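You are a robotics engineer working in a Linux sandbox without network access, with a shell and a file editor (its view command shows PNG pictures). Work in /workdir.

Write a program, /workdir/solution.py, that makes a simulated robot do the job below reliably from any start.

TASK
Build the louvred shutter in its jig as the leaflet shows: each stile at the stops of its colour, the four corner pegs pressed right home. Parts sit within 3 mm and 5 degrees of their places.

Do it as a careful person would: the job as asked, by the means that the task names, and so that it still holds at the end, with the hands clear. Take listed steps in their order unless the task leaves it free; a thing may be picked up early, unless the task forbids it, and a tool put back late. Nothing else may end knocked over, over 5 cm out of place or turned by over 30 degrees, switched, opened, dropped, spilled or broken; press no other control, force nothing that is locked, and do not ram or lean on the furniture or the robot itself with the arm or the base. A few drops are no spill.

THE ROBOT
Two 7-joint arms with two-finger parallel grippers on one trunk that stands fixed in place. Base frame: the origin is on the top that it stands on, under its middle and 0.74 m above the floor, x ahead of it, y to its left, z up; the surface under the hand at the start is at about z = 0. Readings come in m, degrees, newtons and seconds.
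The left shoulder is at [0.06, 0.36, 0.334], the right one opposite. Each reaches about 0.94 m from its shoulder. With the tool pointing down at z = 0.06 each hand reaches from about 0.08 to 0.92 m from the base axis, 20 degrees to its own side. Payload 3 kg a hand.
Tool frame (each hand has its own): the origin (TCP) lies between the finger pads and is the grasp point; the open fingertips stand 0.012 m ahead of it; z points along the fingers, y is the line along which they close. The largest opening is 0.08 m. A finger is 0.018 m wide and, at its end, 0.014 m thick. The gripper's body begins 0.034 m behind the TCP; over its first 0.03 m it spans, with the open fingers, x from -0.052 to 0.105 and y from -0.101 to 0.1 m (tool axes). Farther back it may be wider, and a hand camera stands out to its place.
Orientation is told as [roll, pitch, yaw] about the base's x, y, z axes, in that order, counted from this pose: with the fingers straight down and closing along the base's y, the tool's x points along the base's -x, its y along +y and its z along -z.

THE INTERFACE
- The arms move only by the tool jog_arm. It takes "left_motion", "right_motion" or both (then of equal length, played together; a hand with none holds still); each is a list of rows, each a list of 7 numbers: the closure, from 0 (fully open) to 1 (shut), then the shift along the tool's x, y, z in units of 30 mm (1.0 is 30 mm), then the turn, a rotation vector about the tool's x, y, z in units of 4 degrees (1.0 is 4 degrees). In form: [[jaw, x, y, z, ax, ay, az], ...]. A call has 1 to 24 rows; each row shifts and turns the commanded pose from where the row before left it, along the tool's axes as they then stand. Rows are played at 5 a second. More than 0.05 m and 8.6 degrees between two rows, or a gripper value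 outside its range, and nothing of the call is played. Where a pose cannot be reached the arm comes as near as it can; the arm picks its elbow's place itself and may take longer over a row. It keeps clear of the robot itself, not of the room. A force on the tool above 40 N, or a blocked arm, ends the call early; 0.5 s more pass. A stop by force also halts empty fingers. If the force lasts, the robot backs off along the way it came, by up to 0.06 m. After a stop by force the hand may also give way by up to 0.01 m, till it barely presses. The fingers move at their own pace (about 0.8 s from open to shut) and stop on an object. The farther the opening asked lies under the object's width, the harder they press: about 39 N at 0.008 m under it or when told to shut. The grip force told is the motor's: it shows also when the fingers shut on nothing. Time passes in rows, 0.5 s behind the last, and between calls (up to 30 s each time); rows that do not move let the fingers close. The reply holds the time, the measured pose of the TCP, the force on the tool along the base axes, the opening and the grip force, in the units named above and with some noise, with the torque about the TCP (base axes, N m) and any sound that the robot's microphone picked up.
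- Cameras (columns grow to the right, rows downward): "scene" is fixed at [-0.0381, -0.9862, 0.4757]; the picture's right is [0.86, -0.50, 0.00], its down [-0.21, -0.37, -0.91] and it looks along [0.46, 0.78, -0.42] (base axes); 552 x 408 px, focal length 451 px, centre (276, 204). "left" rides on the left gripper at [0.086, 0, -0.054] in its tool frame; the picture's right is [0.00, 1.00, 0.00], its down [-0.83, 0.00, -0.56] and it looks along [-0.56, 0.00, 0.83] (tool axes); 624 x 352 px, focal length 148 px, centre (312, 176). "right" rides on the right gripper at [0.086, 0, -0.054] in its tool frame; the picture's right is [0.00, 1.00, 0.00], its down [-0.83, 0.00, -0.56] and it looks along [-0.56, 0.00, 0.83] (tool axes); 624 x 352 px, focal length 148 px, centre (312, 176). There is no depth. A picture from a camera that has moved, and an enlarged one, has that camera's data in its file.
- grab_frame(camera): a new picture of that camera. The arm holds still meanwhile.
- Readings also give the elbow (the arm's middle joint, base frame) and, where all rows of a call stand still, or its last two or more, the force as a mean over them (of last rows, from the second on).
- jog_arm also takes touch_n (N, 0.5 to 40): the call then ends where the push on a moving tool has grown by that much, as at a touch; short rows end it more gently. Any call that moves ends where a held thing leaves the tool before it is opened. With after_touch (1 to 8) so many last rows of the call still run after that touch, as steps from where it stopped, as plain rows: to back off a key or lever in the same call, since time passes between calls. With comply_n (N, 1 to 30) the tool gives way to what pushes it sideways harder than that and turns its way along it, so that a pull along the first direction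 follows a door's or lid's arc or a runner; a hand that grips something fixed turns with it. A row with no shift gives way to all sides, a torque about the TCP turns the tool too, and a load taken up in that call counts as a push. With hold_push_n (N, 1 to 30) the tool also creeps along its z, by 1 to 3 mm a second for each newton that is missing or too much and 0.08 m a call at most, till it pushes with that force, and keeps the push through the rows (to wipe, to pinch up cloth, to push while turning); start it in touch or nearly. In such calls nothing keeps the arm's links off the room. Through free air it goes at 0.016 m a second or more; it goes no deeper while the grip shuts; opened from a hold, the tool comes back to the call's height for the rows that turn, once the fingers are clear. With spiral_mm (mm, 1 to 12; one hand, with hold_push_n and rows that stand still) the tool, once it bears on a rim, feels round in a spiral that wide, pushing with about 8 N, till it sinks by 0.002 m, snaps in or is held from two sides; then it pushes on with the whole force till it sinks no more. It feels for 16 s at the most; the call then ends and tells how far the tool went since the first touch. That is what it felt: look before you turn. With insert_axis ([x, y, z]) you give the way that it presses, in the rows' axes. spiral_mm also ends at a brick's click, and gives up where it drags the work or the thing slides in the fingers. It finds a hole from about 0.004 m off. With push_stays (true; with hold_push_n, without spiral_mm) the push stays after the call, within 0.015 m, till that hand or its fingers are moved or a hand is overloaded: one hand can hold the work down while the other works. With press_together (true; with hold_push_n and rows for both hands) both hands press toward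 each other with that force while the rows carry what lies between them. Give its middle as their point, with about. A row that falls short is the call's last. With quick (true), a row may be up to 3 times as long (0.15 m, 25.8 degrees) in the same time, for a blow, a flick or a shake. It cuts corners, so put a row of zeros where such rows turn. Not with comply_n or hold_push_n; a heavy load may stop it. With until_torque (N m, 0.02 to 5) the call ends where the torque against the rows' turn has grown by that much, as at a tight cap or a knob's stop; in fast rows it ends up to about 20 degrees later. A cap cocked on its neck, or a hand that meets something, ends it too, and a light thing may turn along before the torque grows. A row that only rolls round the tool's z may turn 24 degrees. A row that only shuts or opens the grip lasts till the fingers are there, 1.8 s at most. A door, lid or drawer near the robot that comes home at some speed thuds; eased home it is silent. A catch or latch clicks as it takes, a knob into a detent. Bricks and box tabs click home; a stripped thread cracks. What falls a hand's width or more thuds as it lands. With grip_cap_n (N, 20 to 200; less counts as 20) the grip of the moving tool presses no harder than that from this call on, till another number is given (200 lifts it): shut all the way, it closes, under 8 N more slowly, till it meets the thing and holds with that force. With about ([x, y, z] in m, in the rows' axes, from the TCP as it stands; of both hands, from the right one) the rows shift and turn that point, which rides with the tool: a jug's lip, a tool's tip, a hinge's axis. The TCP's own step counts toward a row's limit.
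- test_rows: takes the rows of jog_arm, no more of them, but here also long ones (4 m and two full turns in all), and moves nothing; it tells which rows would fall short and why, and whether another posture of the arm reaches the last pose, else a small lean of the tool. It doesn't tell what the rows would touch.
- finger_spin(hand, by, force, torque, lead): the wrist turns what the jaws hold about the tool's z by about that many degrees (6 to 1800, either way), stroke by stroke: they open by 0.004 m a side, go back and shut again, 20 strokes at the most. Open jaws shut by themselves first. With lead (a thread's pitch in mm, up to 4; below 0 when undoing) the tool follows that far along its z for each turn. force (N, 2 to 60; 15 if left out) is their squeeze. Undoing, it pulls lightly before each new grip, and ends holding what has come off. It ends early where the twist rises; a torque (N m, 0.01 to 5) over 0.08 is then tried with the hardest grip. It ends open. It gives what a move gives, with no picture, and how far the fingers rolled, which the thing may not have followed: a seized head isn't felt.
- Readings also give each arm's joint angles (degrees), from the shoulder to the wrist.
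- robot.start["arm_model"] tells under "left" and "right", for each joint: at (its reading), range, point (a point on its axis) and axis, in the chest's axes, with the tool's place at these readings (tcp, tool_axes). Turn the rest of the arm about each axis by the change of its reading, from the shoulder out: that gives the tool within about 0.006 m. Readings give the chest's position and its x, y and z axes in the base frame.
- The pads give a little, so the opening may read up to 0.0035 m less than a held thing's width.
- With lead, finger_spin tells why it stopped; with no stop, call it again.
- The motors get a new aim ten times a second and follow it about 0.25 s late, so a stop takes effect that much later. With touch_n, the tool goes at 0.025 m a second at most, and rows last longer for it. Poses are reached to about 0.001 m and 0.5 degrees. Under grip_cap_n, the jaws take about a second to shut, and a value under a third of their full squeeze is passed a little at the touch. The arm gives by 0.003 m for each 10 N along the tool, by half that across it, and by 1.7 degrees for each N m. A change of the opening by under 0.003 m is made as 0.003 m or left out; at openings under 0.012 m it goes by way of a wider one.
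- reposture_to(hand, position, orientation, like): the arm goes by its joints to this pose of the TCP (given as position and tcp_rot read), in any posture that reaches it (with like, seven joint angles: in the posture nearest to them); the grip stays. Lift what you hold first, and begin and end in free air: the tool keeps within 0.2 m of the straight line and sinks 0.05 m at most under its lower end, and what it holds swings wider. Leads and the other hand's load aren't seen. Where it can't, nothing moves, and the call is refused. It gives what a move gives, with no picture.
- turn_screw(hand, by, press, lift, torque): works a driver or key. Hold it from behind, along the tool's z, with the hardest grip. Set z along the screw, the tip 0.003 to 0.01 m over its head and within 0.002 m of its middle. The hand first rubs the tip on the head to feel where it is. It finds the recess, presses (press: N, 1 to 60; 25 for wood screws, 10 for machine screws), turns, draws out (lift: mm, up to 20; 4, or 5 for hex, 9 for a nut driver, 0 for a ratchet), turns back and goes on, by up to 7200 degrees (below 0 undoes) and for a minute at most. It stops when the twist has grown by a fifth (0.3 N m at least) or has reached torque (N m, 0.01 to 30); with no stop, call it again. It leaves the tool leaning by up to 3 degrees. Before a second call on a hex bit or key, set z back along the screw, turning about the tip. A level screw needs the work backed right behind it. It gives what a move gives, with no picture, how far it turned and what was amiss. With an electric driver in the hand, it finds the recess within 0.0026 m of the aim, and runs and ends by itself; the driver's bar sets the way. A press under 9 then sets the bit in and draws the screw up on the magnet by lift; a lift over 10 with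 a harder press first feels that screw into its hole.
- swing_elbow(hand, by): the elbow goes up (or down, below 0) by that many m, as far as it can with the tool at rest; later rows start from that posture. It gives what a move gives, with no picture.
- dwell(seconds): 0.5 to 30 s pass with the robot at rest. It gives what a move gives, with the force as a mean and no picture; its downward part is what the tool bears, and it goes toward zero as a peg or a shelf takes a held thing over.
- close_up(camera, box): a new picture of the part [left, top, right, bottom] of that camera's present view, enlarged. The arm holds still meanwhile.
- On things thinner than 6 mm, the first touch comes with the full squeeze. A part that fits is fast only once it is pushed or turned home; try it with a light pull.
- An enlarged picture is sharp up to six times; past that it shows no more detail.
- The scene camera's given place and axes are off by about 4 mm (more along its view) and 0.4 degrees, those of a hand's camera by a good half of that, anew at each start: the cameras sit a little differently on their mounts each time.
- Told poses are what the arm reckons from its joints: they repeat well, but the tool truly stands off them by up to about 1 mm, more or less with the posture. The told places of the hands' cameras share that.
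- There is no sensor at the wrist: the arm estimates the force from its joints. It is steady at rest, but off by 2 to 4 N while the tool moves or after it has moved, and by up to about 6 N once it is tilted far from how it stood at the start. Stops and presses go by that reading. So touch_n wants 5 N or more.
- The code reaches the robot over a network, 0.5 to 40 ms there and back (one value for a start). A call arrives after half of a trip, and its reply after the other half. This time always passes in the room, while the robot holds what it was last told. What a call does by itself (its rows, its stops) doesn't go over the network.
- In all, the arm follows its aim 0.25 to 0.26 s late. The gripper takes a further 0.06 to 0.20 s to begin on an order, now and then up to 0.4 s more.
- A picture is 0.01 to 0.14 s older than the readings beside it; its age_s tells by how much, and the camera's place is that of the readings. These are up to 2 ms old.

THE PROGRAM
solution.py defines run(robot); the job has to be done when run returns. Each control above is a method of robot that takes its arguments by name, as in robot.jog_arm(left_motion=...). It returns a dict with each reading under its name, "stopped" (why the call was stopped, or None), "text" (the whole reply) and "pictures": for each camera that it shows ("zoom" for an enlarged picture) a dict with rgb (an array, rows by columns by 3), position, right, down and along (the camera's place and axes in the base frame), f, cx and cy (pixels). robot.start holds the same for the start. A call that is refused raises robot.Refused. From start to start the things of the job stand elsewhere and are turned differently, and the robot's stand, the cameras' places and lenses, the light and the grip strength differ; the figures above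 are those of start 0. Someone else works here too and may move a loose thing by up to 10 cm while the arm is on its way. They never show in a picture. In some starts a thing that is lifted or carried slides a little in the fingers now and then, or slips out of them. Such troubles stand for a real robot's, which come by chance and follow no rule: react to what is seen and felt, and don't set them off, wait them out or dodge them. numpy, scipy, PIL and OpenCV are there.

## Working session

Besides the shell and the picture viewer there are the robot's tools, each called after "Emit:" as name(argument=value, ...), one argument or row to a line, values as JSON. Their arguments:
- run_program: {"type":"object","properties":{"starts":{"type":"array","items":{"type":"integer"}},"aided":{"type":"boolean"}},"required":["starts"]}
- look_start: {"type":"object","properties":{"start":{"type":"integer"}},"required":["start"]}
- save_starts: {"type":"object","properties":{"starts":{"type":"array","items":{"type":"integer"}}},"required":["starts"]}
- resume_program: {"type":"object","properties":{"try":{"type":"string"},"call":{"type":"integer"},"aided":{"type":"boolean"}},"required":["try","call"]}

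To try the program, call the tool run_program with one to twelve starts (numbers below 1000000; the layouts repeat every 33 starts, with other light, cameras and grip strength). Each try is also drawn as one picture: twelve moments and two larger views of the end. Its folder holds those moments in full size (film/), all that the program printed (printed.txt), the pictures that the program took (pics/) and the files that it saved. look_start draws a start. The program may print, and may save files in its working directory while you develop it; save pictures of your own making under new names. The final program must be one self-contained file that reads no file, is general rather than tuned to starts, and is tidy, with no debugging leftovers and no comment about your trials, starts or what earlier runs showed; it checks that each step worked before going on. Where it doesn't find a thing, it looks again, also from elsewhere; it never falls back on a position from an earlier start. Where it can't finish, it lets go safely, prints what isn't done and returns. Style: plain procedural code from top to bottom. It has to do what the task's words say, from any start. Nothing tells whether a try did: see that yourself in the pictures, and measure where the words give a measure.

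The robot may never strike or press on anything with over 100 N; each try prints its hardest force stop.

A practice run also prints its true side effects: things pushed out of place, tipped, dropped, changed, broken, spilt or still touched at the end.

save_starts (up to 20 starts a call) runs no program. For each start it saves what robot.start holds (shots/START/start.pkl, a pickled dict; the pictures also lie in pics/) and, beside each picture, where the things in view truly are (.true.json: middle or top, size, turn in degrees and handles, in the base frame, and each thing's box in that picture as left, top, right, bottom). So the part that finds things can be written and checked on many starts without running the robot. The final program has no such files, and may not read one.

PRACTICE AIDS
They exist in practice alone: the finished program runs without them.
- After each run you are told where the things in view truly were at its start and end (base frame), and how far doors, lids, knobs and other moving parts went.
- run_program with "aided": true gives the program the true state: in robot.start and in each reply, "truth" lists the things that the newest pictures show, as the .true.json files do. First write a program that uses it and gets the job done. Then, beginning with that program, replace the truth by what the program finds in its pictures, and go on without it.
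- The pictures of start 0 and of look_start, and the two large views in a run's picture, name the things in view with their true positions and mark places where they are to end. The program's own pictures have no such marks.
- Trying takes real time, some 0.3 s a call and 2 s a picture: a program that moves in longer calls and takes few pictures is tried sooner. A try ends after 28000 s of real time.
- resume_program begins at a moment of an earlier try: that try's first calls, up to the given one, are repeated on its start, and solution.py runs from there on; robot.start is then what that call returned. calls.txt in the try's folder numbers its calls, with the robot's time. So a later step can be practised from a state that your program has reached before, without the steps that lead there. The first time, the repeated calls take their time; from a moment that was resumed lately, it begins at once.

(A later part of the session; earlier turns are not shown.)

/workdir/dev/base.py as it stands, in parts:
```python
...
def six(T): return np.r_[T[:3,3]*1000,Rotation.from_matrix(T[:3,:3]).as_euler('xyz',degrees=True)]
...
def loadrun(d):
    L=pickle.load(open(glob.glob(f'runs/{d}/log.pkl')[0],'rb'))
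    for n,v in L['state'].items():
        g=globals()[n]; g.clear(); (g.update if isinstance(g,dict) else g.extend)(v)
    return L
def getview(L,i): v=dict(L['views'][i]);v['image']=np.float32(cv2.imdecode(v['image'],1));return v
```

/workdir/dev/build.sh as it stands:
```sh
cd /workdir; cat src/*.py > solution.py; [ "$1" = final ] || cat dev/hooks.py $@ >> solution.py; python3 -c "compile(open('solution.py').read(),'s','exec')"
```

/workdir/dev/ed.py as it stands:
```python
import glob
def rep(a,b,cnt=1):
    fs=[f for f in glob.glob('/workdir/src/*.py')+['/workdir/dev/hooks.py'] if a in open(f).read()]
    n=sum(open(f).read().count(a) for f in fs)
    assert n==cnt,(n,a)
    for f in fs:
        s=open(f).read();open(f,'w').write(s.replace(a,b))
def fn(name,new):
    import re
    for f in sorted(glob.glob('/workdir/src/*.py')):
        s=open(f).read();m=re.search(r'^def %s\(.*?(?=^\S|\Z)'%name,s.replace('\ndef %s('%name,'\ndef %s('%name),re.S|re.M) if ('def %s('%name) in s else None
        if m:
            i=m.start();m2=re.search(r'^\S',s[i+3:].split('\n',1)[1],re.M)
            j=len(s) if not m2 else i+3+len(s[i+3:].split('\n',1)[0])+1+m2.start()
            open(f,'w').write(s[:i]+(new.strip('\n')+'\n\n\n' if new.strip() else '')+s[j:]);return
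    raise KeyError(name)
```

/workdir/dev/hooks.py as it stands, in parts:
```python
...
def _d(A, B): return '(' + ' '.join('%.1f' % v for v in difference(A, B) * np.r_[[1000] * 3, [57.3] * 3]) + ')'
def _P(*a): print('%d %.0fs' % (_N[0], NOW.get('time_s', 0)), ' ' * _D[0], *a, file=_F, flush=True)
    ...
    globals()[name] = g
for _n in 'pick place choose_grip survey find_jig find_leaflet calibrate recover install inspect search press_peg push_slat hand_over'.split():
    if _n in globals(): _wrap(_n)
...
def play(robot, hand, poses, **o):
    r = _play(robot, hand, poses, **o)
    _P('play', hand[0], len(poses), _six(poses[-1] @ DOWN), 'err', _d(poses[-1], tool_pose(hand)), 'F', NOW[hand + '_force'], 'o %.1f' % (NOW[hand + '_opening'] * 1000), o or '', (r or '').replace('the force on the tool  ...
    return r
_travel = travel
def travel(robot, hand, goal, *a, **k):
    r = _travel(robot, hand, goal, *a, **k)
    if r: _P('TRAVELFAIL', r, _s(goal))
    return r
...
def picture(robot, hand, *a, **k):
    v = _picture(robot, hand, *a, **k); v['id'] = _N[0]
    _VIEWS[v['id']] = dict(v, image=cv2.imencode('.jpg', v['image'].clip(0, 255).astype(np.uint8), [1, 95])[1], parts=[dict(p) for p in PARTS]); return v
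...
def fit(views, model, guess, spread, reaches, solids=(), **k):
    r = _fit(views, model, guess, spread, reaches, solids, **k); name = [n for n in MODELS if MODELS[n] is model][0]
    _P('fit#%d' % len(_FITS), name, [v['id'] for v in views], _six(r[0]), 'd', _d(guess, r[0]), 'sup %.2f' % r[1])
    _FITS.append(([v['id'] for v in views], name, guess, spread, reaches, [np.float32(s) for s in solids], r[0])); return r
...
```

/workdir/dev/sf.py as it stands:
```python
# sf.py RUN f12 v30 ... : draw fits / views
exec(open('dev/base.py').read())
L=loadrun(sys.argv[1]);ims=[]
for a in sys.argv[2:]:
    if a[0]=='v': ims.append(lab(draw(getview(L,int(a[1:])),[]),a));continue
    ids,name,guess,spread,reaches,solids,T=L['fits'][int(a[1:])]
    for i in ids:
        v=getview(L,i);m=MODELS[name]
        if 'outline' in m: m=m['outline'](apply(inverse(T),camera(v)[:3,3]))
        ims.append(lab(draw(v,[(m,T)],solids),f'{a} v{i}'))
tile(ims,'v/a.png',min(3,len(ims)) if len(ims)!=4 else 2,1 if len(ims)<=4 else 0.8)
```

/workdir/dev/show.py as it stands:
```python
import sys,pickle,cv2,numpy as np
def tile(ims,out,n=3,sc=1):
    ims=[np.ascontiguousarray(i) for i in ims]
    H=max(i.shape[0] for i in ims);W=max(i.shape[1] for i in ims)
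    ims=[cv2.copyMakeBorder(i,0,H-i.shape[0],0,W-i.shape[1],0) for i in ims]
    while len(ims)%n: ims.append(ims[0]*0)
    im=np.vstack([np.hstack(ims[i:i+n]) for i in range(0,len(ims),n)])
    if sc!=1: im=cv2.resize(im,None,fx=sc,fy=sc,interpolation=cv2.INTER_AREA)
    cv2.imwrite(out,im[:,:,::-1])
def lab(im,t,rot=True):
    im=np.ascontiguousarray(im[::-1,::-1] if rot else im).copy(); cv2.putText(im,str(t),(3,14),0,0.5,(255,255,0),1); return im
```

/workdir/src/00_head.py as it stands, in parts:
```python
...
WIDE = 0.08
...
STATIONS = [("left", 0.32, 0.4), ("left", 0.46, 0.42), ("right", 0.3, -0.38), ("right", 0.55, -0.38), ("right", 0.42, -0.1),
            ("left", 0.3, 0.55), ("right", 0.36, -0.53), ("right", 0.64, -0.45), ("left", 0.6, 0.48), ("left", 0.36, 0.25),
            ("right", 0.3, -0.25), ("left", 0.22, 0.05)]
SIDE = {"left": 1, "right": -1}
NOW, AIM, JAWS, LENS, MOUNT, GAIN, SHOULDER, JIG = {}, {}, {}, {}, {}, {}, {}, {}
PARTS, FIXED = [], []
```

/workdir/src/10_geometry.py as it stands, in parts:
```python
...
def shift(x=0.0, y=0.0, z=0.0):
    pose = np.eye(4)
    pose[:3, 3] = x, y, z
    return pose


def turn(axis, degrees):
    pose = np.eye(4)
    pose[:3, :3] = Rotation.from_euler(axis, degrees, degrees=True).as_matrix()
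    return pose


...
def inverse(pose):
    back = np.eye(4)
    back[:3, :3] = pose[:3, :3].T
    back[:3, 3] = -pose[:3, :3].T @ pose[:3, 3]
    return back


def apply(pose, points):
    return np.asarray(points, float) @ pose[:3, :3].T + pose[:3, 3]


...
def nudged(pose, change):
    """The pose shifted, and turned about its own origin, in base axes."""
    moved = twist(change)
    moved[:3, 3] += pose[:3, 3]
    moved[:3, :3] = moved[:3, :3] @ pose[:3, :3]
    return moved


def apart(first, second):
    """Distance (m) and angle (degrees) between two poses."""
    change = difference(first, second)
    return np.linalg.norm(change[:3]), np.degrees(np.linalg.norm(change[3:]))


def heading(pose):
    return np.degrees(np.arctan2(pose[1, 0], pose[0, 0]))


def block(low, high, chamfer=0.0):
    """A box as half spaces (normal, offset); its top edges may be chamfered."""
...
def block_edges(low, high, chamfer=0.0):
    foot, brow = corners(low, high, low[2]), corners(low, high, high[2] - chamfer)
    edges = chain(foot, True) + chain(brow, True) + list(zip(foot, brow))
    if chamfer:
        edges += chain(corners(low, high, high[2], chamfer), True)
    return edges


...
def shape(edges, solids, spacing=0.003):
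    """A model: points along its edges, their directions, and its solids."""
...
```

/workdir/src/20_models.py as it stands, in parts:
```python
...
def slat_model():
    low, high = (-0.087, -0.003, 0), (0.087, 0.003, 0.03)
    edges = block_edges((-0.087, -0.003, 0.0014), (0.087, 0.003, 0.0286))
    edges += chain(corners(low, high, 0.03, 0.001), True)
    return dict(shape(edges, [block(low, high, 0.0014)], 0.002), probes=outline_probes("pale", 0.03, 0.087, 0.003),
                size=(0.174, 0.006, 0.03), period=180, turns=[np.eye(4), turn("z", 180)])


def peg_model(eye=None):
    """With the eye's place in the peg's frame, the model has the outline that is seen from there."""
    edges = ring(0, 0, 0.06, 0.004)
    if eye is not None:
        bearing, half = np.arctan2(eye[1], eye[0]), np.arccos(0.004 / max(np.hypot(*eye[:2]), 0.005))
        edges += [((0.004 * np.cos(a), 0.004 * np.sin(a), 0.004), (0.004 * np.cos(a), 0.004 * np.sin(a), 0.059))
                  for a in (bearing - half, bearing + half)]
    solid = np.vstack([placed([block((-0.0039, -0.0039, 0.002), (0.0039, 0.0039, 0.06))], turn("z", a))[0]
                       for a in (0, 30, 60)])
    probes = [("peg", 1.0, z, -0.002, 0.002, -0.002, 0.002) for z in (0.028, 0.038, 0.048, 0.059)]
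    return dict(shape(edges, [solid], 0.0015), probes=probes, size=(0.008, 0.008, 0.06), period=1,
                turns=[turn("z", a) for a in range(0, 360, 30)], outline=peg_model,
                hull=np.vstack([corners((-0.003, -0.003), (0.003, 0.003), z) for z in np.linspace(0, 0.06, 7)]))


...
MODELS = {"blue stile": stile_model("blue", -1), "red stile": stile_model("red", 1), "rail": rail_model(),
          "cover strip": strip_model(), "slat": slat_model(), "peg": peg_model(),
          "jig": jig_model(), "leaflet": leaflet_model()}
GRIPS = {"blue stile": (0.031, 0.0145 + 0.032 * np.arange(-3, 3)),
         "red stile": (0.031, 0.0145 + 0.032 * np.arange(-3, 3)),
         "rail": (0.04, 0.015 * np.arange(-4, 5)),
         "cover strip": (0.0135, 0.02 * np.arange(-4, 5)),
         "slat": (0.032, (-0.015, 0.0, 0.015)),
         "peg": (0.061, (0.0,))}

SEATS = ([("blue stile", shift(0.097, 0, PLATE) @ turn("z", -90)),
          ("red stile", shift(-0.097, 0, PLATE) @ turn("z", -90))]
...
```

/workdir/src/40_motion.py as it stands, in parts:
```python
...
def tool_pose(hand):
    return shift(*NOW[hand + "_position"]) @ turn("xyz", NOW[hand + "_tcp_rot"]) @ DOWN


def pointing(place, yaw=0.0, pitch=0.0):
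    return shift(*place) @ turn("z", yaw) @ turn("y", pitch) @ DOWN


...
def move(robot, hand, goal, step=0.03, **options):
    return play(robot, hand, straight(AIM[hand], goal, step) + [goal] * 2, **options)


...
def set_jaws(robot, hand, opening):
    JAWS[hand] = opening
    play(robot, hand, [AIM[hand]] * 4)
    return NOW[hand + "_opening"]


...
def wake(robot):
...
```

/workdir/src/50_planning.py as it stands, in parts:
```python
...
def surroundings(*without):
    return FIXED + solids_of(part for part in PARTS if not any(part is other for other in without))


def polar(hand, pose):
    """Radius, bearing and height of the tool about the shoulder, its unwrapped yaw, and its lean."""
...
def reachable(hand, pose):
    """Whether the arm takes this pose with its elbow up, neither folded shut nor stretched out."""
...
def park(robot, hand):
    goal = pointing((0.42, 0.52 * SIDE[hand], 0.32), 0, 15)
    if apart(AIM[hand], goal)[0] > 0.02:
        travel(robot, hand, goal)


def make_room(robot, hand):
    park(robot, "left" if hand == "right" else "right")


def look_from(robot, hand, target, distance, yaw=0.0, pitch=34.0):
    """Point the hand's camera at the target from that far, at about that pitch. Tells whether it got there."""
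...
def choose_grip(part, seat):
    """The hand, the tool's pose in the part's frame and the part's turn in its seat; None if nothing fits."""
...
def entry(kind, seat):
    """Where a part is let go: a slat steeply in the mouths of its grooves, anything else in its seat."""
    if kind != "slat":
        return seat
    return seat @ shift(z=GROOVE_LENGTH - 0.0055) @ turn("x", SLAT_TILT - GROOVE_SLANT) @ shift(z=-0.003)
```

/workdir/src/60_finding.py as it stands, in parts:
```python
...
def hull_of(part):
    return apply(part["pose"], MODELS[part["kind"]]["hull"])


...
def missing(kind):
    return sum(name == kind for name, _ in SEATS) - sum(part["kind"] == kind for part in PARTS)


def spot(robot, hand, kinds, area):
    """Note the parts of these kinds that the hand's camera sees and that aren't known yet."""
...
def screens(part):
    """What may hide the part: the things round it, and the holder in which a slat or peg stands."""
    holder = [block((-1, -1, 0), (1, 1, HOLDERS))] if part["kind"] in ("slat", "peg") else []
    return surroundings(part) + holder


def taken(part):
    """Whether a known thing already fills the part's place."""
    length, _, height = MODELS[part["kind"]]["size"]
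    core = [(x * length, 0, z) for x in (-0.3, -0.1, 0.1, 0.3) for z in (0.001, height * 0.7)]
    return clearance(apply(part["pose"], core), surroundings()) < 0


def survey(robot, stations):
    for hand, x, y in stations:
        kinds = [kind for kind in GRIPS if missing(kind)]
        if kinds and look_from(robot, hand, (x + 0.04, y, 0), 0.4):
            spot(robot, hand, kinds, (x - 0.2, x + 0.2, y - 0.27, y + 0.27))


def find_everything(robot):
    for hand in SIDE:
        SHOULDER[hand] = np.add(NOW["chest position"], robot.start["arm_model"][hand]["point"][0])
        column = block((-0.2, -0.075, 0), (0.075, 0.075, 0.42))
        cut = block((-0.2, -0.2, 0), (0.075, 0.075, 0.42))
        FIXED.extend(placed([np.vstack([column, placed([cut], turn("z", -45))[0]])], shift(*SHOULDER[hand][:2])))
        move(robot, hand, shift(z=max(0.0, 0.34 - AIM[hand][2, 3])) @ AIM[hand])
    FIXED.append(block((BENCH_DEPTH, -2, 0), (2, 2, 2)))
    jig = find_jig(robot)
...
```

View /workdir/v/a.png

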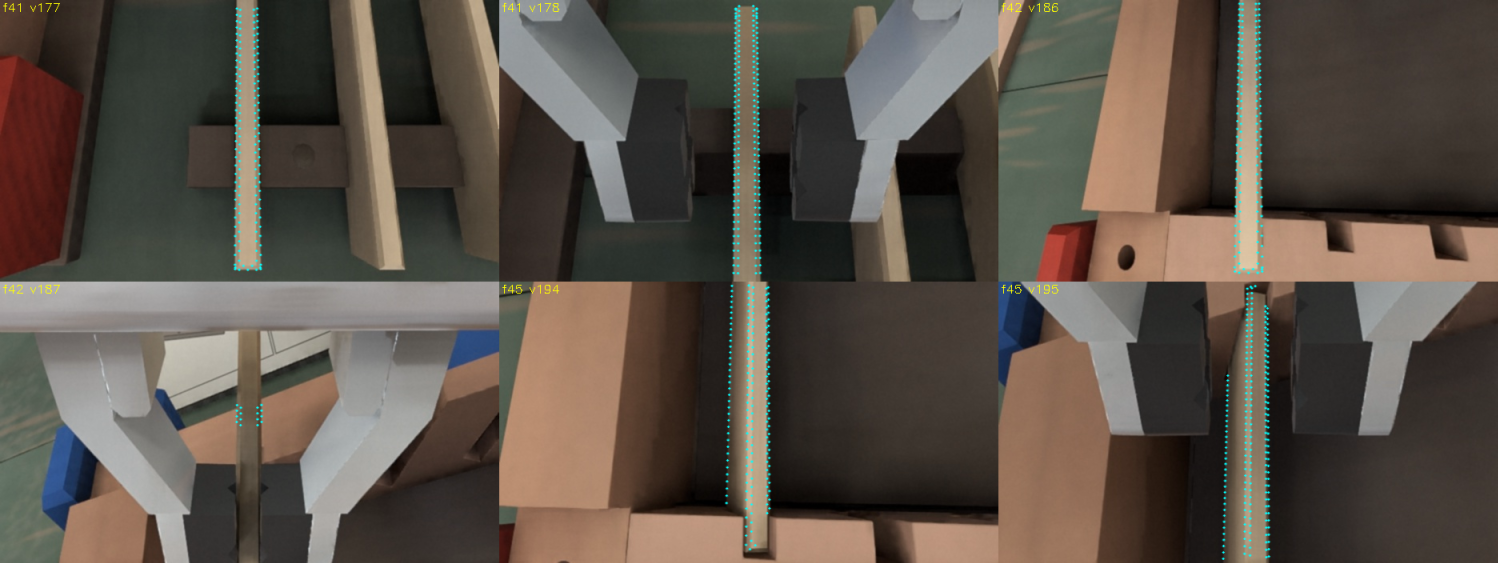

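```bash
cd /workdir && cat > dev/t3.py <<'E'
exec(open('dev/base.py').read())
L=loadrun('009_start0')
low, high = (-0.087, -0.003, 0), (0.087, 0.003, 0.03)
for nm,m in (('plain',dict(MODELS['slat'],**shape(block_edges((-0.087,-0.003,0.0014),high),[block(low,high)],0.002))),('plain0',dict(MODELS['slat'],**shape(block_edges(low,high),[block(low,high)],0.002)))):
  for f,(ids,name,guess,spread,reaches,solids,T) in enumerate(L['fits']):
    if name=='slat' and f>40:
        P,s=fit([getview(L,i) for i in ids],m,guess,spread,reaches,solids);print(nm,f,six(P),'%.2f'%s)
E
python3 dev/t3.py; python3 - <<'E'
exec(open('/workdir/dev/base.py').read())
L=loadrun('009_start0')
a=getview(L,177)['image'][::-1,::-1][230:352,380:600];b=getview(L,194)['image'][::-1,::-1][250:352,220:440]
tile([cv2.resize(i,None,fx=3,fy=3,interpolation=cv2.INTER_CUBIC).clip(0,255).astype(np.uint8) for i in (a,b)],'v/a.png',2)
E
```

```text
plain 41 [ 290.24 -212.52    9.05   -0.12    0.58    0.11] 1.00
plain 42 [336.97 116.29  67.11  21.04   0.04   0.08] 0.99
plain 45 [334.88 146.47  11.24  36.75   0.22   0.12] 0.99
plain 46 [ 290.38 -246.37    9.29    0.05   -0.01    0.09] 1.00
plain 47 [335.2   84.91  66.84  20.76  -0.04   0.42] 1.00
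plain 50 [334.96 109.66  20.8   34.69  -0.19   0.05] 0.93
plain 51 [ 290.55 -280.48    9.18    0.1     0.17    0.1 ] 1.00
plain0 41 [ 290.24 -212.52    9.05   -0.12    0.58    0.11] 1.00
plain0 42 [336.97 116.29  67.11  21.04   0.03   0.08] 0.99
plain0 45 [334.88 146.49  11.21  36.76   0.26   0.13] 1.00
plain0 46 [ 290.38 -246.34    9.3     0.12   -0.      0.09] 1.00
plain0 47 [335.2   84.91  66.84  20.76  -0.04   0.42] 1.00
plain0 50 [334.96 109.52  20.51  34.22  -0.21   0.04] 0.92
plain0 51 [ 290.55 -280.48    9.18    0.1     0.17    0.1 ] 1.00
```

View /workdir/v/a.png

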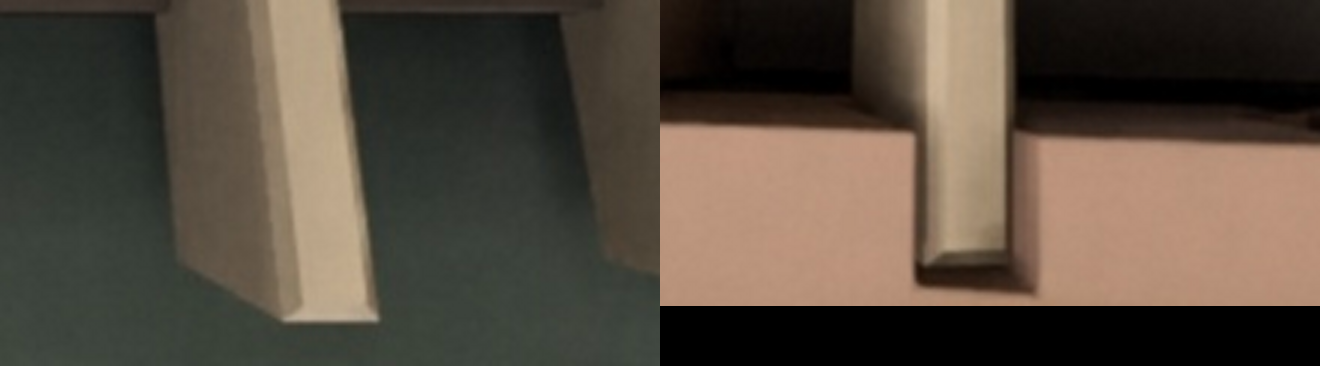

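```bash
cd /workdir && python3 - <<'E'
exec(open('dev/ed.py').read())
rep('''block_edges((-0.087, -0.003, 0.0014), (0.087, 0.003, 0.0286))''','''block_edges((-0.087, -0.00304, 0.001), (0.087, 0.00304, 0.029))''')
fn('survey','''
def survey(robot, stations):
    for hand, x, y in stations:
        kinds = [kind for kind in GRIPS if missing(kind)]
        if kinds and look_from(robot, hand, (x + 0.04, y, 0), 0.4):
            spot(robot, hand, kinds, (x - 0.2, x + 0.2, y - 0.27, y + 0.27))


def search(robot, part):
    """Forget where the part and its loose neighbours were, and look for them: near by first, then everywhere."""
    x, y, _ = part["pose"][:3, 3]
    PARTS[:] = [other for other in PARTS if other["seat"] is not None or apart(other["pose"], part["pose"])[0] > 0.12]
    hand = "left" if y > 0.1 else "right"
    survey(robot, [(hand, x, y), (hand, x + 0.08, y - 0.1 * SIDE[hand])] + STATIONS)
''')
E
cat > src/70_job.py <<'E'
# ---------------------------------------------------------------- the job

def pictures_of(robot, hand, part):
    """Pictures of the part: of each half by itself, if it is long."""
    hull, points = MODELS[part["kind"]]["hull"], hull_of(part)
    if part["kind"] == "peg":
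        return [picture(robot, hand, points, 5)]
    middle = apply(inverse(part["pose"]), tool_pose(hand)[:3, 3])[0].clip(-0.06, 0.06)
    return [picture(robot, hand, points[side * (hull[:, 0] - middle) > 0.015]) for side in (-1, 1)]


def track(views, part, spread, solids):
    """Fit the part anew, also trying further along its length. Tells whether it was recognised."""
    model, best = MODELS[part["kind"]], (None, 0.0)
    thin = part["kind"] in ("slat", "peg")
    reaches = (0.0025, 0.0015, 0.0007, 0.0005) if thin else (0.005, 0.003, 0.0015, 0.0007)
    for along in (0, -1, 1, -2, 2):
        found = fit(views, model, part["pose"] @ shift(along * 1.5 * reaches[0]), spread, reaches, solids)
        best = max(best, found, key=lambda item: item[1])
        if best[1] > 0.7:
            break
    if best[1] > 0.45:
        part["pose"] = best[0]
    return best[1] > 0.45


def holds(hand, part):
    return -0.004 < NOW[hand + "_opening"] - MODELS[part["kind"]]["size"][1] < 0.002


def pick(robot, hand, part, grip):
    """Take the part and lift it. Tells whether the hand holds it."""
    model = MODELS[part["kind"]]
    make_room(robot, hand)
    JAWS[hand] = model["size"][1] + 0.012
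    above = part["pose"] @ grip
    if travel(robot, hand, shift(z=max(0.035, 0.07 - above[2, 3])) @ above):
        return False
    spread = (0.005, 0.005, 0.0002, 3, 3, 2) if part["kind"] in ("slat", "peg") else (0.01, 0.01, 0.001, 0.2, 0.2, 3)
    if not track(pictures_of(robot, hand, part), part, spread, screens(part)):
        return False
    top = apply(part["pose"], (0, 0, model["size"][2] - 0.004))
    upright = shift(*top) @ turn("z", heading(part["pose"])) @ shift(z=0.004 - model["size"][2])
    if move(robot, hand, shift(z=0.021) @ upright @ grip, 0.005, touch_n=12):
        return False
    settle(robot, hand, shift(z=0.021) @ upright @ grip, 2)
    if move(robot, hand, upright @ grip, 0.005, touch_n=12):
        return False
    set_jaws(robot, hand, 0.0)
    if not holds(hand, part):
        return False
    part["held"] = inverse(tool_pose(hand)) @ upright
    part["held"][1, 3] = 0.0
    move(robot, hand, shift(z=max(0.015, 0.05 - part["pose"][2, 3])) @ AIM[hand], 0.008)
    return holds(hand, part)


def sight_load(robot, hand, part):
    """Measure how the part sits in the fingers; gives the pictures, or None."""
    part["pose"] = tool_pose(hand) @ part["held"]
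    views = pictures_of(robot, hand, part)
    spread = (0.004, 0.004, 0.005, 5, 5, 0) if part["kind"] == "peg" else (0.01, 0.001, 0.005, 0.5, 5, 0.5)
    if not holds(hand, part) or not track(views, part, spread, surroundings(part)):
        return None
    part["held"] = inverse(tool_pose(hand)) @ part["pose"]
    return views


def true_seat(hand, kind, seat, views):
    """The seat in the base frame: for a slat or a peg, as the pictures show its grooves or its hole."""
    seat = JIG[hand] @ seat
    if kind not in HOSTS:
        outward = (seat[:3, 3] - JIG[hand][:3, 3]) * (1, 1, 0)
        return shift(*(outward / np.linalg.norm(outward) * (0.0004 if kind == "rail" else 0.0002))) @ seat
    marks = []
    for host in PARTS:
        if host["seat"] is not None and host["kind"] in HOSTS[kind]:
            model, nominal = MODELS[host["kind"]], JIG[hand] @ SEATS[host["seat"]][1]
            along, across, _ = apply(inverse(nominal), seat[:3, 3])
            if abs(across) < 0.15:
                pose, backing = fit(views, model, nominal, (0.001, 0.001, 0.0005, 0.1, 0.05, 0.1),
                                    (0.0015, 0.001, 0.0005), surroundings(host))
                marks.append([apply(p, (along, 0, model["size"][2])) for p in (nominal, pose if backing > 0.4 else nominal)])
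    before, after = np.array(marks).transpose(1, 0, 2)
    spin = np.cross(before[-1] - before[0], after[-1] - after[0]) / 0.194 ** 2
    return nudged(seat, np.r_[(after - before).mean(0), spin])


def lower(robot, hand, part, goal, depth, enough):
    """Feed the part along the goal's z, feeling round where it catches. Tells whether it came within enough."""
    tool = goal @ shift(z=depth) @ inverse(part["held"])
    last = 1.0
    for _ in range(6):
        move(robot, hand, tool, 0.003, touch_n=10)
        short = (inverse(goal) @ tool_pose(hand) @ part["held"])[2, 3]
        if short < enough or short > last - 0.0007 or not holds(hand, part):
            break
        last = short
        circle = [(0.0018 * np.cos(a), 0.0018 * np.sin(a)) for a in np.arange(9) * np.pi / 4] + [(0, 0)]
        play(robot, hand, [goal @ shift(x, y, short - 0.0015) @ inverse(part["held"]) for x, y in circle])
    return short < enough


def place(robot, hand, part, seat, way):
    """Carry the held part to its seat and feed it in. Tells whether it got there."""
    kind = part["kind"]
    run_in, depth, enough = FEEDS[kind]
    goal = entry(kind, JIG[hand] @ seat) @ way
    if travel(robot, hand, goal @ shift(z=run_in + 0.015) @ inverse(part["held"]), part):
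        return False
    for _ in range(3):
        views = sight_load(robot, hand, part)
        if views is None:
            return False
        goal = entry(kind, true_seat(hand, kind, seat, views)) @ way
        settle(robot, hand, goal @ shift(z=run_in) @ inverse(part["held"]))
        if lower(robot, hand, part, goal, depth, enough):
            if "stile" in kind:
                move(robot, hand, shift(*(0.0018 * np.sign(seat[0, 3]) * JIG[hand][:3, 0])) @ AIM[hand])
            let_go(robot, hand, goal[:3, 2])
            return True
        move(robot, hand, goal @ shift(z=run_in + 0.005) @ inverse(part["held"]), 0.008)
    return False


def let_go(robot, hand, away=(0, 0, 1)):
    if not JAWS[hand]:
        set_jaws(robot, hand, min(WIDE, max(0.013, NOW[hand + "_opening"] + 0.007)))
    move(robot, hand, shift(*np.multiply(away, 0.04)) @ AIM[hand], 0.008)


def put_back(robot, hand, part, pose):
    """Set the held part down where it was taken."""
    if not travel(robot, hand, shift(z=0.05) @ pose @ inverse(part["held"]), part):
        settle(robot, hand, AIM[hand], 2)
    move(robot, hand, shift(z=0.012 - AIM[hand][2, 3]) @ AIM[hand], 0.004, touch_n=10)


def press_peg(robot, hand, seat):
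    """Press the peg home with the shut fingers."""
    top = apply(JIG[hand] @ seat, (0, 0, 0.06))
    poses = [pointing(top, polar(hand, shift(*top))[1], pitch) @ shift(z=-0.013) for pitch in (0, 6, 12)]
    home = next((pose for pose in poses if reachable(hand, shift(z=0.04) @ pose)), poses[-1])
    JAWS[hand] = 0.0
    if not travel(robot, hand, shift(z=0.04) @ home):
        settle(robot, hand, shift(z=0.025) @ home, 1)
        move(robot, hand, shift(z=-0.014) @ home, 0.002, touch_n=32)
        move(robot, hand, shift(z=0.04) @ home, 0.008)


def sits(robot, hand, part, seat):
    """Look at the part in the jig and tell whether it is in its seat."""
    seat = JIG[hand] @ seat
    middle = (0, 0, MODELS[part["kind"]]["size"][2] / 2)
    JAWS[hand] = WIDE
    for yaw, pitch in ((0, 4), (50, 4)) if part["kind"] == "peg" else ((0, 34), (50, 22)):
        part["pose"] = seat
        if look_from(robot, hand, apply(seat, middle), 0.2, -yaw * SIDE[hand], pitch):
            if track(pictures_of(robot, hand, part), part, (0.003, 0.003, 0.005, 2, 2, 2), surroundings(part)):
                return np.linalg.norm(apply(part["pose"], middle) - apply(seat, middle)) < 0.0022 and apart(part["pose"], seat)[1] < 3.5
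    return False


def install(robot, number):
    """Bring a part to this seat, beginning anew after each mishap. Tells whether it sits there."""
    kind, seat = SEATS[number]
    for _ in range(6):
        loose = sorted((part for part in PARTS if part["kind"] == kind and part["seat"] is None),
                       key=lambda part: apart(part["pose"], JIG["left"])[0])
        part, choice = next(((part, choice) for part in loose for choice in [choose_grip(part, seat)] if choice), (None, None))
        if part is None:
            return False
        hand, grip, way = choice
        lifted, origin = pick(robot, hand, part, grip), part["pose"]
        if lifted and place(robot, hand, part, seat, way):
            part["pose"] = JIG[hand] @ seat
            if kind == "peg":
                press_peg(robot, hand, seat)
            if sits(robot, hand, part, seat):
                part["seat"] = number
                return True
        else:
            if lifted and holds(hand, part):
                put_back(robot, hand, part, origin)
            if lifted:
                part["pose"] = shift(z=0) @ tool_pose(hand) @ part["held"]
                part["pose"][2, 3] = 0.0
            let_go(robot, hand)
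        JAWS[hand] = WIDE
        search(robot, part)
    return False


def run(robot):
    wake(robot)
    trouble = find_everything(robot)
    if trouble:
        print(trouble)
        return
    for number, (kind, seat) in enumerate(SEATS):
        if not install(robot, number):
            print("failed", number, kind)
            break
    for hand in SIDE:
        park(robot, hand)


E
python3 - <<'E'
exec(open('dev/ed.py').read())
rep('''SEATS = ([''','''FEEDS = {"blue stile": (0.051, -0.001, 0.0015), "red stile": (0.051, -0.001, 0.0015), "rail": (0.041, -0.001, 0.0015),
         "cover strip": (0.016, -0.001, 0.0015), "slat": (0.014, 0.0, 0.002), "peg": (0.049, 0.004, 0.012)}

HOSTS = {"slat": ("blue stile", "red stile"), "peg": ("cover strip",)}

SEATS = ([''')
rep("'pick place choose_grip","'pick place sits put_back choose_grip")
rep('''    _P('play', hand[0]''','''    if len(poses) > 3 or r: _P('play', hand[0]''')
rep('''_travel = travel''','''_settle = settle
def settle(robot, hand, goal, *a):
    r = _settle(robot, hand, goal, *a); _P('settled', _d(goal, tool_pose(hand))); return r
_travel = travel''')
E
sh dev/build.sh
```

```text
(no output)
```

Emit:
run_program(
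  starts=[0,2],
)

```text
start 0: the program ran to its end; ended at 1303 s after 750 calls; force stops 0; side effects: none; picture: runs/010_start0/film.png
truly, at the start (base frame, m): front shutter stile middle [0.34, 0.339, 0.018], turned 2.0 degrees; cover strip middle [0.372, 0.414, 0.005], turned -3.0 degrees; shutter rail middle [0.575, -0.397, 0.023], turned 51.0 degrees; back shutter stile middle [0.318, 0.262, 0.018], turned 0.0 degrees; cover strip middle [0.403, 0.502, 0.005], turned 5.0 degrees; shutter rail middle [0.251, -0.56, 0.023], turned 94.0 degrees; louvre slat middle [0.29, -0.213, 0.023], turned -90.0 degrees; louvre slat middle [0.29, -0.247, 0.023], turned -90.0 degrees; louvre slat middle [0.29, -0.281, 0.023], turned -90.0 degrees; louvre slat middle [0.29, -0.315, 0.023], turned -90.0 degrees; louvre slat middle [0.29, -0.349, 0.023], turned -90.0 degrees; louvre slat middle [0.29, -0.383, 0.023], turned -90.0 degrees; louvre slat middle [0.29, -0.417, 0.023], turned -90.0 degrees; corner peg middle [0.267, -0.485, 0.034], turned -90.0 degrees; corner peg middle [0.309, -0.485, 0.034], turned -90.0 degrees; corner peg middle [0.351, -0.485, 0.034], turned -90.0 degrees
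truly, at the end (base frame, m): front shutter stile middle [0.237, 0.03, 0.03], turned -90.0 degrees; cover strip middle [0.372, 0.414, 0.005], turned -3.0 degrees; shutter rail middle [0.335, 0.18, 0.035], turned -90.0 degrees; back shutter stile middle [0.432, 0.031, 0.03], turned -90.0 degrees; cover strip middle [0.403, 0.502, 0.005], turned 5.0 degrees; shutter rail middle [0.335, -0.12, 0.035], turned 90.0 degrees; louvre slat middle [0.336, 0.132, 0.032], turned -90.0 degrees; louvre slat middle [0.288, -0.247, 0.023], turned -90.0 degrees; louvre slat middle [0.29, -0.281, 0.023], turned -90.0 degrees; louvre slat middle [0.29, -0.315, 0.023], turned -90.0 degrees; louvre slat middle [0.29, -0.349, 0.023], turned -90.0 degrees; louvre slat middle [0.29, -0.383, 0.023], turned -90.0 degrees; louvre slat middle [0.29, -0.417, 0.023], turned -90.0 degrees; corner peg middle [0.267, -0.485, 0.034], turned -90.0 degrees; corner peg middle [0.309, -0.485, 0.034], turned -90.0 degrees; corner peg middle [0.351, -0.485, 0.034], turned -90.0 degrees
failed 4 slat

start 2: the program ran to its end; ended at 1409 s after 826 calls; force stops 0; side effects: none; picture: runs/010_start2/film.png
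truly, at the start (base frame, m): front shutter stile middle [0.387, 0.352, 0.018], turned -3.0 degrees; cover strip middle [0.368, 0.427, 0.005], turned 1.0 degrees; shutter rail middle [0.449, -0.308, 0.023], turned -7.0 degrees; back shutter stile middle [0.333, 0.281, 0.018], turned 3.0 degrees; cover strip middle [0.482, 0.565, 0.005], turned -171.0 degrees; shutter rail middle [0.571, -0.347, 0.023], turned -18.0 degrees; louvre slat middle [0.29, -0.213, 0.023], turned -90.0 degrees; louvre slat middle [0.29, -0.247, 0.023], turned -90.0 degrees; louvre slat middle [0.29, -0.281, 0.023], turned -90.0 degrees; louvre slat middle [0.29, -0.315, 0.023], turned -90.0 degrees; louvre slat middle [0.29, -0.349, 0.023], turned -90.0 degrees; louvre slat middle [0.29, -0.383, 0.023], turned -90.0 degrees; louvre slat middle [0.29, -0.417, 0.023], turned -90.0 degrees; corner peg middle [0.267, -0.485, 0.034], turned -90.0 degrees; corner peg middle [0.309, -0.485, 0.034], turned -90.0 degrees; corner peg middle [0.351, -0.485, 0.034], turned -90.0 degrees
truly, at the end (base frame, m): front shutter stile middle [0.238, 0.031, 0.03], turned -90.0 degrees; cover strip middle [0.368, 0.427, 0.005], turned 1.0 degrees; shutter rail middle [0.335, 0.18, 0.035], turned 90.0 degrees; back shutter stile middle [0.432, 0.031, 0.03], turned -90.0 degrees; cover strip middle [0.482, 0.565, 0.005], turned -171.0 degrees; shutter rail middle [0.335, -0.12, 0.035], turned -90.0 degrees; louvre slat middle [0.336, 0.132, 0.032], turned -90.0 degrees; louvre slat middle [0.292, -0.247, 0.023], turned -90.0 degrees; louvre slat middle [0.29, -0.281, 0.023], turned -90.0 degrees; louvre slat middle [0.29, -0.315, 0.023], turned -90.0 degrees; louvre slat middle [0.29, -0.349, 0.023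], turned -90.0 degrees; louvre slat middle [0.29, -0.383, 0.023], turned -90.0 degrees; louvre slat middle [0.29, -0.417, 0.023], turned -90.0 degrees; corner peg middle [0.267, -0.485, 0.034], turned -90.0 degrees; corner peg middle [0.309, -0.485, 0.034], turned -90.0 degrees; corner peg middle [0.351, -0.485, 0.034], turned -90.0 degrees
failed 4 slat
```

```bash
cd /workdir && for s in 0 2; do grep -A3 ">sits" runs/010_start$s/out.txt | grep -E "fit#|<sits" | head -12| cut -c1-170; done; n=$(grep -A3 ">sits  right slat" runs/010_start0/out.txt | grep -o "fit#[0-9]*" | head -1 | tr -d 'it#'); python3 dev/sf.py 010_start0 $n
```

```text
123 172s    fit#37 blue stile [122, 123] [432.4 29.9 11.9 -0.1 0.0 -90.1] d (0.2 0.0 -0.3 -0.0 0.1 -0.0) sup 0.96
123 172s   <sits True
147 213s    fit#40 red stile [146, 147] [237.7 30.4 12.0 -0.0 0.0 -90.1] d (-0.5 0.2 -0.1 -0.0 0.0 -0.0) sup 0.95
147 213s   <sits True
173 268s    fit#43 rail [172, 173] [334.3 181.2 12.5 0.1 -0.0 -0.1] d (-0.5 0.6 -0.3 0.0 -0.0 -0.1) sup 0.99
173 268s   <sits True
220 343s    fit#50 rail [219, 220] [335.5 -119.6 12.3 0.1 -0.0 0.1] d (0.3 -0.3 -0.1 -0.0 0.0 0.0) sup 0.99
220 343s   <sits True
244 377s    fit#55 slat [243, 244] [333.5 141.4 23.2 34.2 0.2 0.1] d (-1.4 0.0 2.2 -0.9 0.2 0.0) sup 0.60
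244 377s    fit#56 slat [243, 244] [330.8 141.5 22.5 34.4 0.0 0.1] d (-0.4 0.1 1.6 -0.7 0.0 -0.0) sup 0.89
133 171s    fit#42 blue stile [132, 133] [431.5 30.1 11.8 -0.3 0.0 -89.8] d (0.5 -0.9 0.2 0.0 0.1 -0.1) sup 0.67
133 171s    fit#43 blue stile [132, 133] [431.4 38.7 11.6 -0.3 -0.1 -89.8] d (0.5 0.2 -0.0 -0.1 0.2 -0.1) sup 0.39
169 229s    fit#50 red stile [168, 169] [236.7 30.5 11.9 -0.2 0.1 -89.8] d (-0.3 0.4 -0.1 0.1 0.1 -0.1) sup 0.95
169 229s   <sits True
215 305s    fit#55 rail [214, 215] [334.3 180.0 12.2 -0.2 0.0 0.2] d (0.2 0.3 0.1 -0.2 -0.1 0.0) sup 0.97
215 305s   <sits True
272 394s    fit#66 rail [271, 272] [334.5 -120.6 12.3 -0.2 0.1 0.3] d (-0.7 -0.3 -0.1 -0.1 -0.0 0.1) sup 0.98
272 394s   <sits True
296 429s    fit#71 slat [295, 296] [333.7 140.1 23.4 34.0 -0.0 0.2] d (-0.6 -0.4 3.1 -1.0 -0.1 -0.0) sup 0.31
296 429s    fit#72 slat [295, 296] [330.0 140.1 21.9 34.3 -0.1 0.2] d (-0.6 -0.3 1.7 -0.7 -0.2 -0.0) sup 0.93
```

View /workdir/v/a.png

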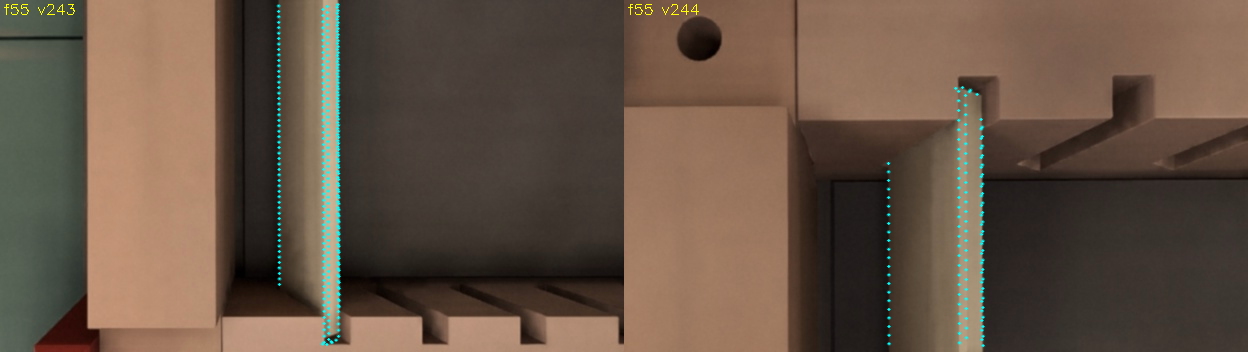

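```bash
cd /workdir && python3 - <<'E'
exec(open('dev/ed.py').read())
rep('''def peg_model(eye=None):''','''def louvre_model():
    """What shows of a slat between the stiles."""
    edges = [((-0.076, y, z), (0.076, y, z)) for y in (-0.00304, 0.00304) for z in (0.001, 0.029)]
    edges += [((-0.076, y, 0.03), (0.076, y, 0.03)) for y in (-0.002, 0.002)]
    return shape(edges, slat_model()["solids"])


def peg_model(eye=None):''')
rep('''"slat": slat_model(), "peg"''','''"slat": slat_model(), "louvre": louvre_model(), "peg"''')
fn('sits','''
def sits(robot, hand, part, seat):
    """Look at the part in the jig and tell whether it is in its seat."""
    kind, nominal = part["kind"], JIG[hand] @ seat
    middle = (0, 0, MODELS[kind]["size"][2] / 2)
    model, spread, slack = {"slat": ("louvre", (0, 0, 0.005, 0, 3, 0), 0.003),
                            "peg": ("peg", (0.001, 0.001, 0.005, 0, 0, 0), 0.002)
                            }.get(kind, (kind, (0.003, 0.003, 0.005, 2, 2, 2), 0.0025))
    JAWS[hand] = WIDE
    for yaw, pitch in ((0, 4), (50, 4)) if kind == "peg" else ((0, 34), (50, 22)):
        part["pose"] = nominal
        if look_from(robot, hand, apply(nominal, middle), 0.2, -yaw * SIDE[hand], pitch):
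            views = pictures_of(robot, hand, part)
            goal = true_seat(hand, kind, seat, views)
            pose, backing = fit(views, MODELS[model], goal, spread, (0.003, 0.0015, 0.0007), surroundings(part))
            distance, angle = apart(pose @ shift(*middle), goal @ shift(*middle))
            if backing > 0.5 and distance < slack and angle < 2.5:
                return True
    return False
''')
E
sh dev/build.sh
cat > dev/sum.py <<'E'
# compact summary of runs
import sys,re,glob
for d in [x for a in sys.argv[1:] for x in sorted(glob.glob(f'runs/{a}*'))]:
    print('==',d,open(d+'/printed.txt').read().strip()[-200:])
    ctx='';out=[]
    for l in open(d+'/out.txt'):
        l=l.rstrip();n=l.split()[0] if l else ''
        m=re.search(r'>install +(\d+)',l)
        if m: ctx=m.group(1)
        if re.search(r'<(pick|place|sits|install|calibrate) (False|None)|<choose_grip None|TRAVELFAIL|TEXT|Error|NOTE',l): out.append(f'[{ctx}]@{n} '+' '.join(l.split()[2:])[:70])
        elif 'stopped in' in l and 'TOUCH' not in l or 'fell short' in l: out.append(f'[{ctx}]@{n} '+re.search(r'play . \d+',l).group(0)+' '+(l.split('stopped in')[-1][:75] if 'stopped' in l else 'SHORT'))
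    print('   '+' | '.join(out)[:1100])
E
```

```text
(no output)
```

Emit:
run_program(
  starts=[0,2],
)

```text
start 0: the program ran to its end; ended at 1199 s after 762 calls; force stops 0; side effects: none; picture: runs/011_start0/film.png
truly, at the start (base frame, m): front shutter stile middle [0.34, 0.339, 0.018], turned 2.0 degrees; cover strip middle [0.372, 0.414, 0.005], turned -3.0 degrees; shutter rail middle [0.575, -0.397, 0.023], turned 51.0 degrees; back shutter stile middle [0.318, 0.262, 0.018], turned 0.0 degrees; cover strip middle [0.403, 0.502, 0.005], turned 5.0 degrees; shutter rail middle [0.251, -0.56, 0.023], turned 94.0 degrees; louvre slat middle [0.29, -0.213, 0.023], turned -90.0 degrees; louvre slat middle [0.29, -0.247, 0.023], turned -90.0 degrees; louvre slat middle [0.29, -0.281, 0.023], turned -90.0 degrees; louvre slat middle [0.29, -0.315, 0.023], turned -90.0 degrees; louvre slat middle [0.29, -0.349, 0.023], turned -90.0 degrees; louvre slat middle [0.29, -0.383, 0.023], turned -90.0 degrees; louvre slat middle [0.29, -0.417, 0.023], turned -90.0 degrees; corner peg middle [0.267, -0.485, 0.034], turned -90.0 degrees; corner peg middle [0.309, -0.485, 0.034], turned -90.0 degrees; corner peg middle [0.351, -0.485, 0.034], turned -90.0 degrees
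truly, at the end (base frame, m): front shutter stile middle [0.238, 0.03, 0.03], turned -90.0 degrees; cover strip middle [0.432, 0.03, 0.052], turned -90.0 degrees; shutter rail middle [0.335, 0.18, 0.035], turned -90.0 degrees; back shutter stile middle [0.432, 0.03, 0.03], turned -90.0 degrees; cover strip middle [0.238, 0.03, 0.052], turned -90.0 degrees; shutter rail middle [0.335, -0.12, 0.035], turned 90.0 degrees; louvre slat middle [0.335, 0.132, 0.032], turned -90.0 degrees; louvre slat middle [0.334, 0.1, 0.032], turned -90.0 degrees; louvre slat middle [0.335, 0.068, 0.032], turned -90.0 degrees; louvre slat middle [0.335, 0.036, 0.032], turned -90.0 degrees; louvre slat middle [0.335, 0.004, 0.032], turned -90.0 degrees; louvre slat middle [0.335, -0.028, 0.032], turned -90.0 degrees; louvre slat middle [0.334, -0.06, 0.032], turned -90.0 degrees; corner peg middle [0.265, -0.485, 0.034], turned -98.0 degrees; corner peg middle [0.3, -0.486, 0.028], turned -90.0 degrees; corner peg middle [0.432, 0.18, 0.049], turned -2.0 degrees
failed 13 peg

start 2: the program ran to its end; ended at 1044 s after 627 calls; force stops 0; side effects: none; picture: runs/011_start2/film.png
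truly, at the start (base frame, m): front shutter stile middle [0.387, 0.352, 0.018], turned -3.0 degrees; cover strip middle [0.368, 0.427, 0.005], turned 1.0 degrees; shutter rail middle [0.449, -0.308, 0.023], turned -7.0 degrees; back shutter stile middle [0.333, 0.281, 0.018], turned 3.0 degrees; cover strip middle [0.482, 0.565, 0.005], turned -171.0 degrees; shutter rail middle [0.571, -0.347, 0.023], turned -18.0 degrees; louvre slat middle [0.29, -0.213, 0.023], turned -90.0 degrees; louvre slat middle [0.29, -0.247, 0.023], turned -90.0 degrees; louvre slat middle [0.29, -0.281, 0.023], turned -90.0 degrees; louvre slat middle [0.29, -0.315, 0.023], turned -90.0 degrees; louvre slat middle [0.29, -0.349, 0.023], turned -90.0 degrees; louvre slat middle [0.29, -0.383, 0.023], turned -90.0 degrees; louvre slat middle [0.29, -0.417, 0.023], turned -90.0 degrees; corner peg middle [0.267, -0.485, 0.034], turned -90.0 degrees; corner peg middle [0.309, -0.485, 0.034], turned -90.0 degrees; corner peg middle [0.351, -0.485, 0.034], turned -90.0 degrees
truly, at the end (base frame, m): front shutter stile middle [0.238, 0.03, 0.03], turned -90.0 degrees; cover strip middle [0.368, 0.427, 0.005], turned 1.0 degrees; shutter rail middle [0.335, 0.18, 0.035], turned 90.0 degrees; back shutter stile middle [0.432, 0.03, 0.03], turned -90.0 degrees; cover strip middle [0.482, 0.565, 0.005], turned -171.0 degrees; shutter rail middle [0.335, -0.12, 0.035], turned -90.0 degrees; louvre slat middle [0.335, 0.131, 0.032], turned -90.0 degrees; louvre slat middle [0.336, 0.099, 0.032], turned -90.0 degrees; louvre slat middle [0.335, 0.067, 0.032], turned -90.0 degrees; louvre slat middle [0.335, 0.035, 0.032], turned -90.0 degrees; louvre slat middle [0.354, -0.007, 0.038],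 turned -10.0 degrees; louvre slat middle [0.346, 0.007, 0.042], turned -10.0 degrees; louvre slat middle [0.346, -0.036, 0.041], turned 58.0 degrees; corner peg middle [0.267, -0.485, 0.034], turned -90.0 degrees; corner peg middle [0.309, -0.485, 0.034], turned -90.0 degrees; corner peg middle [0.351, -0.485, 0.034], turned -90.0 degrees
failed 8 slat
```

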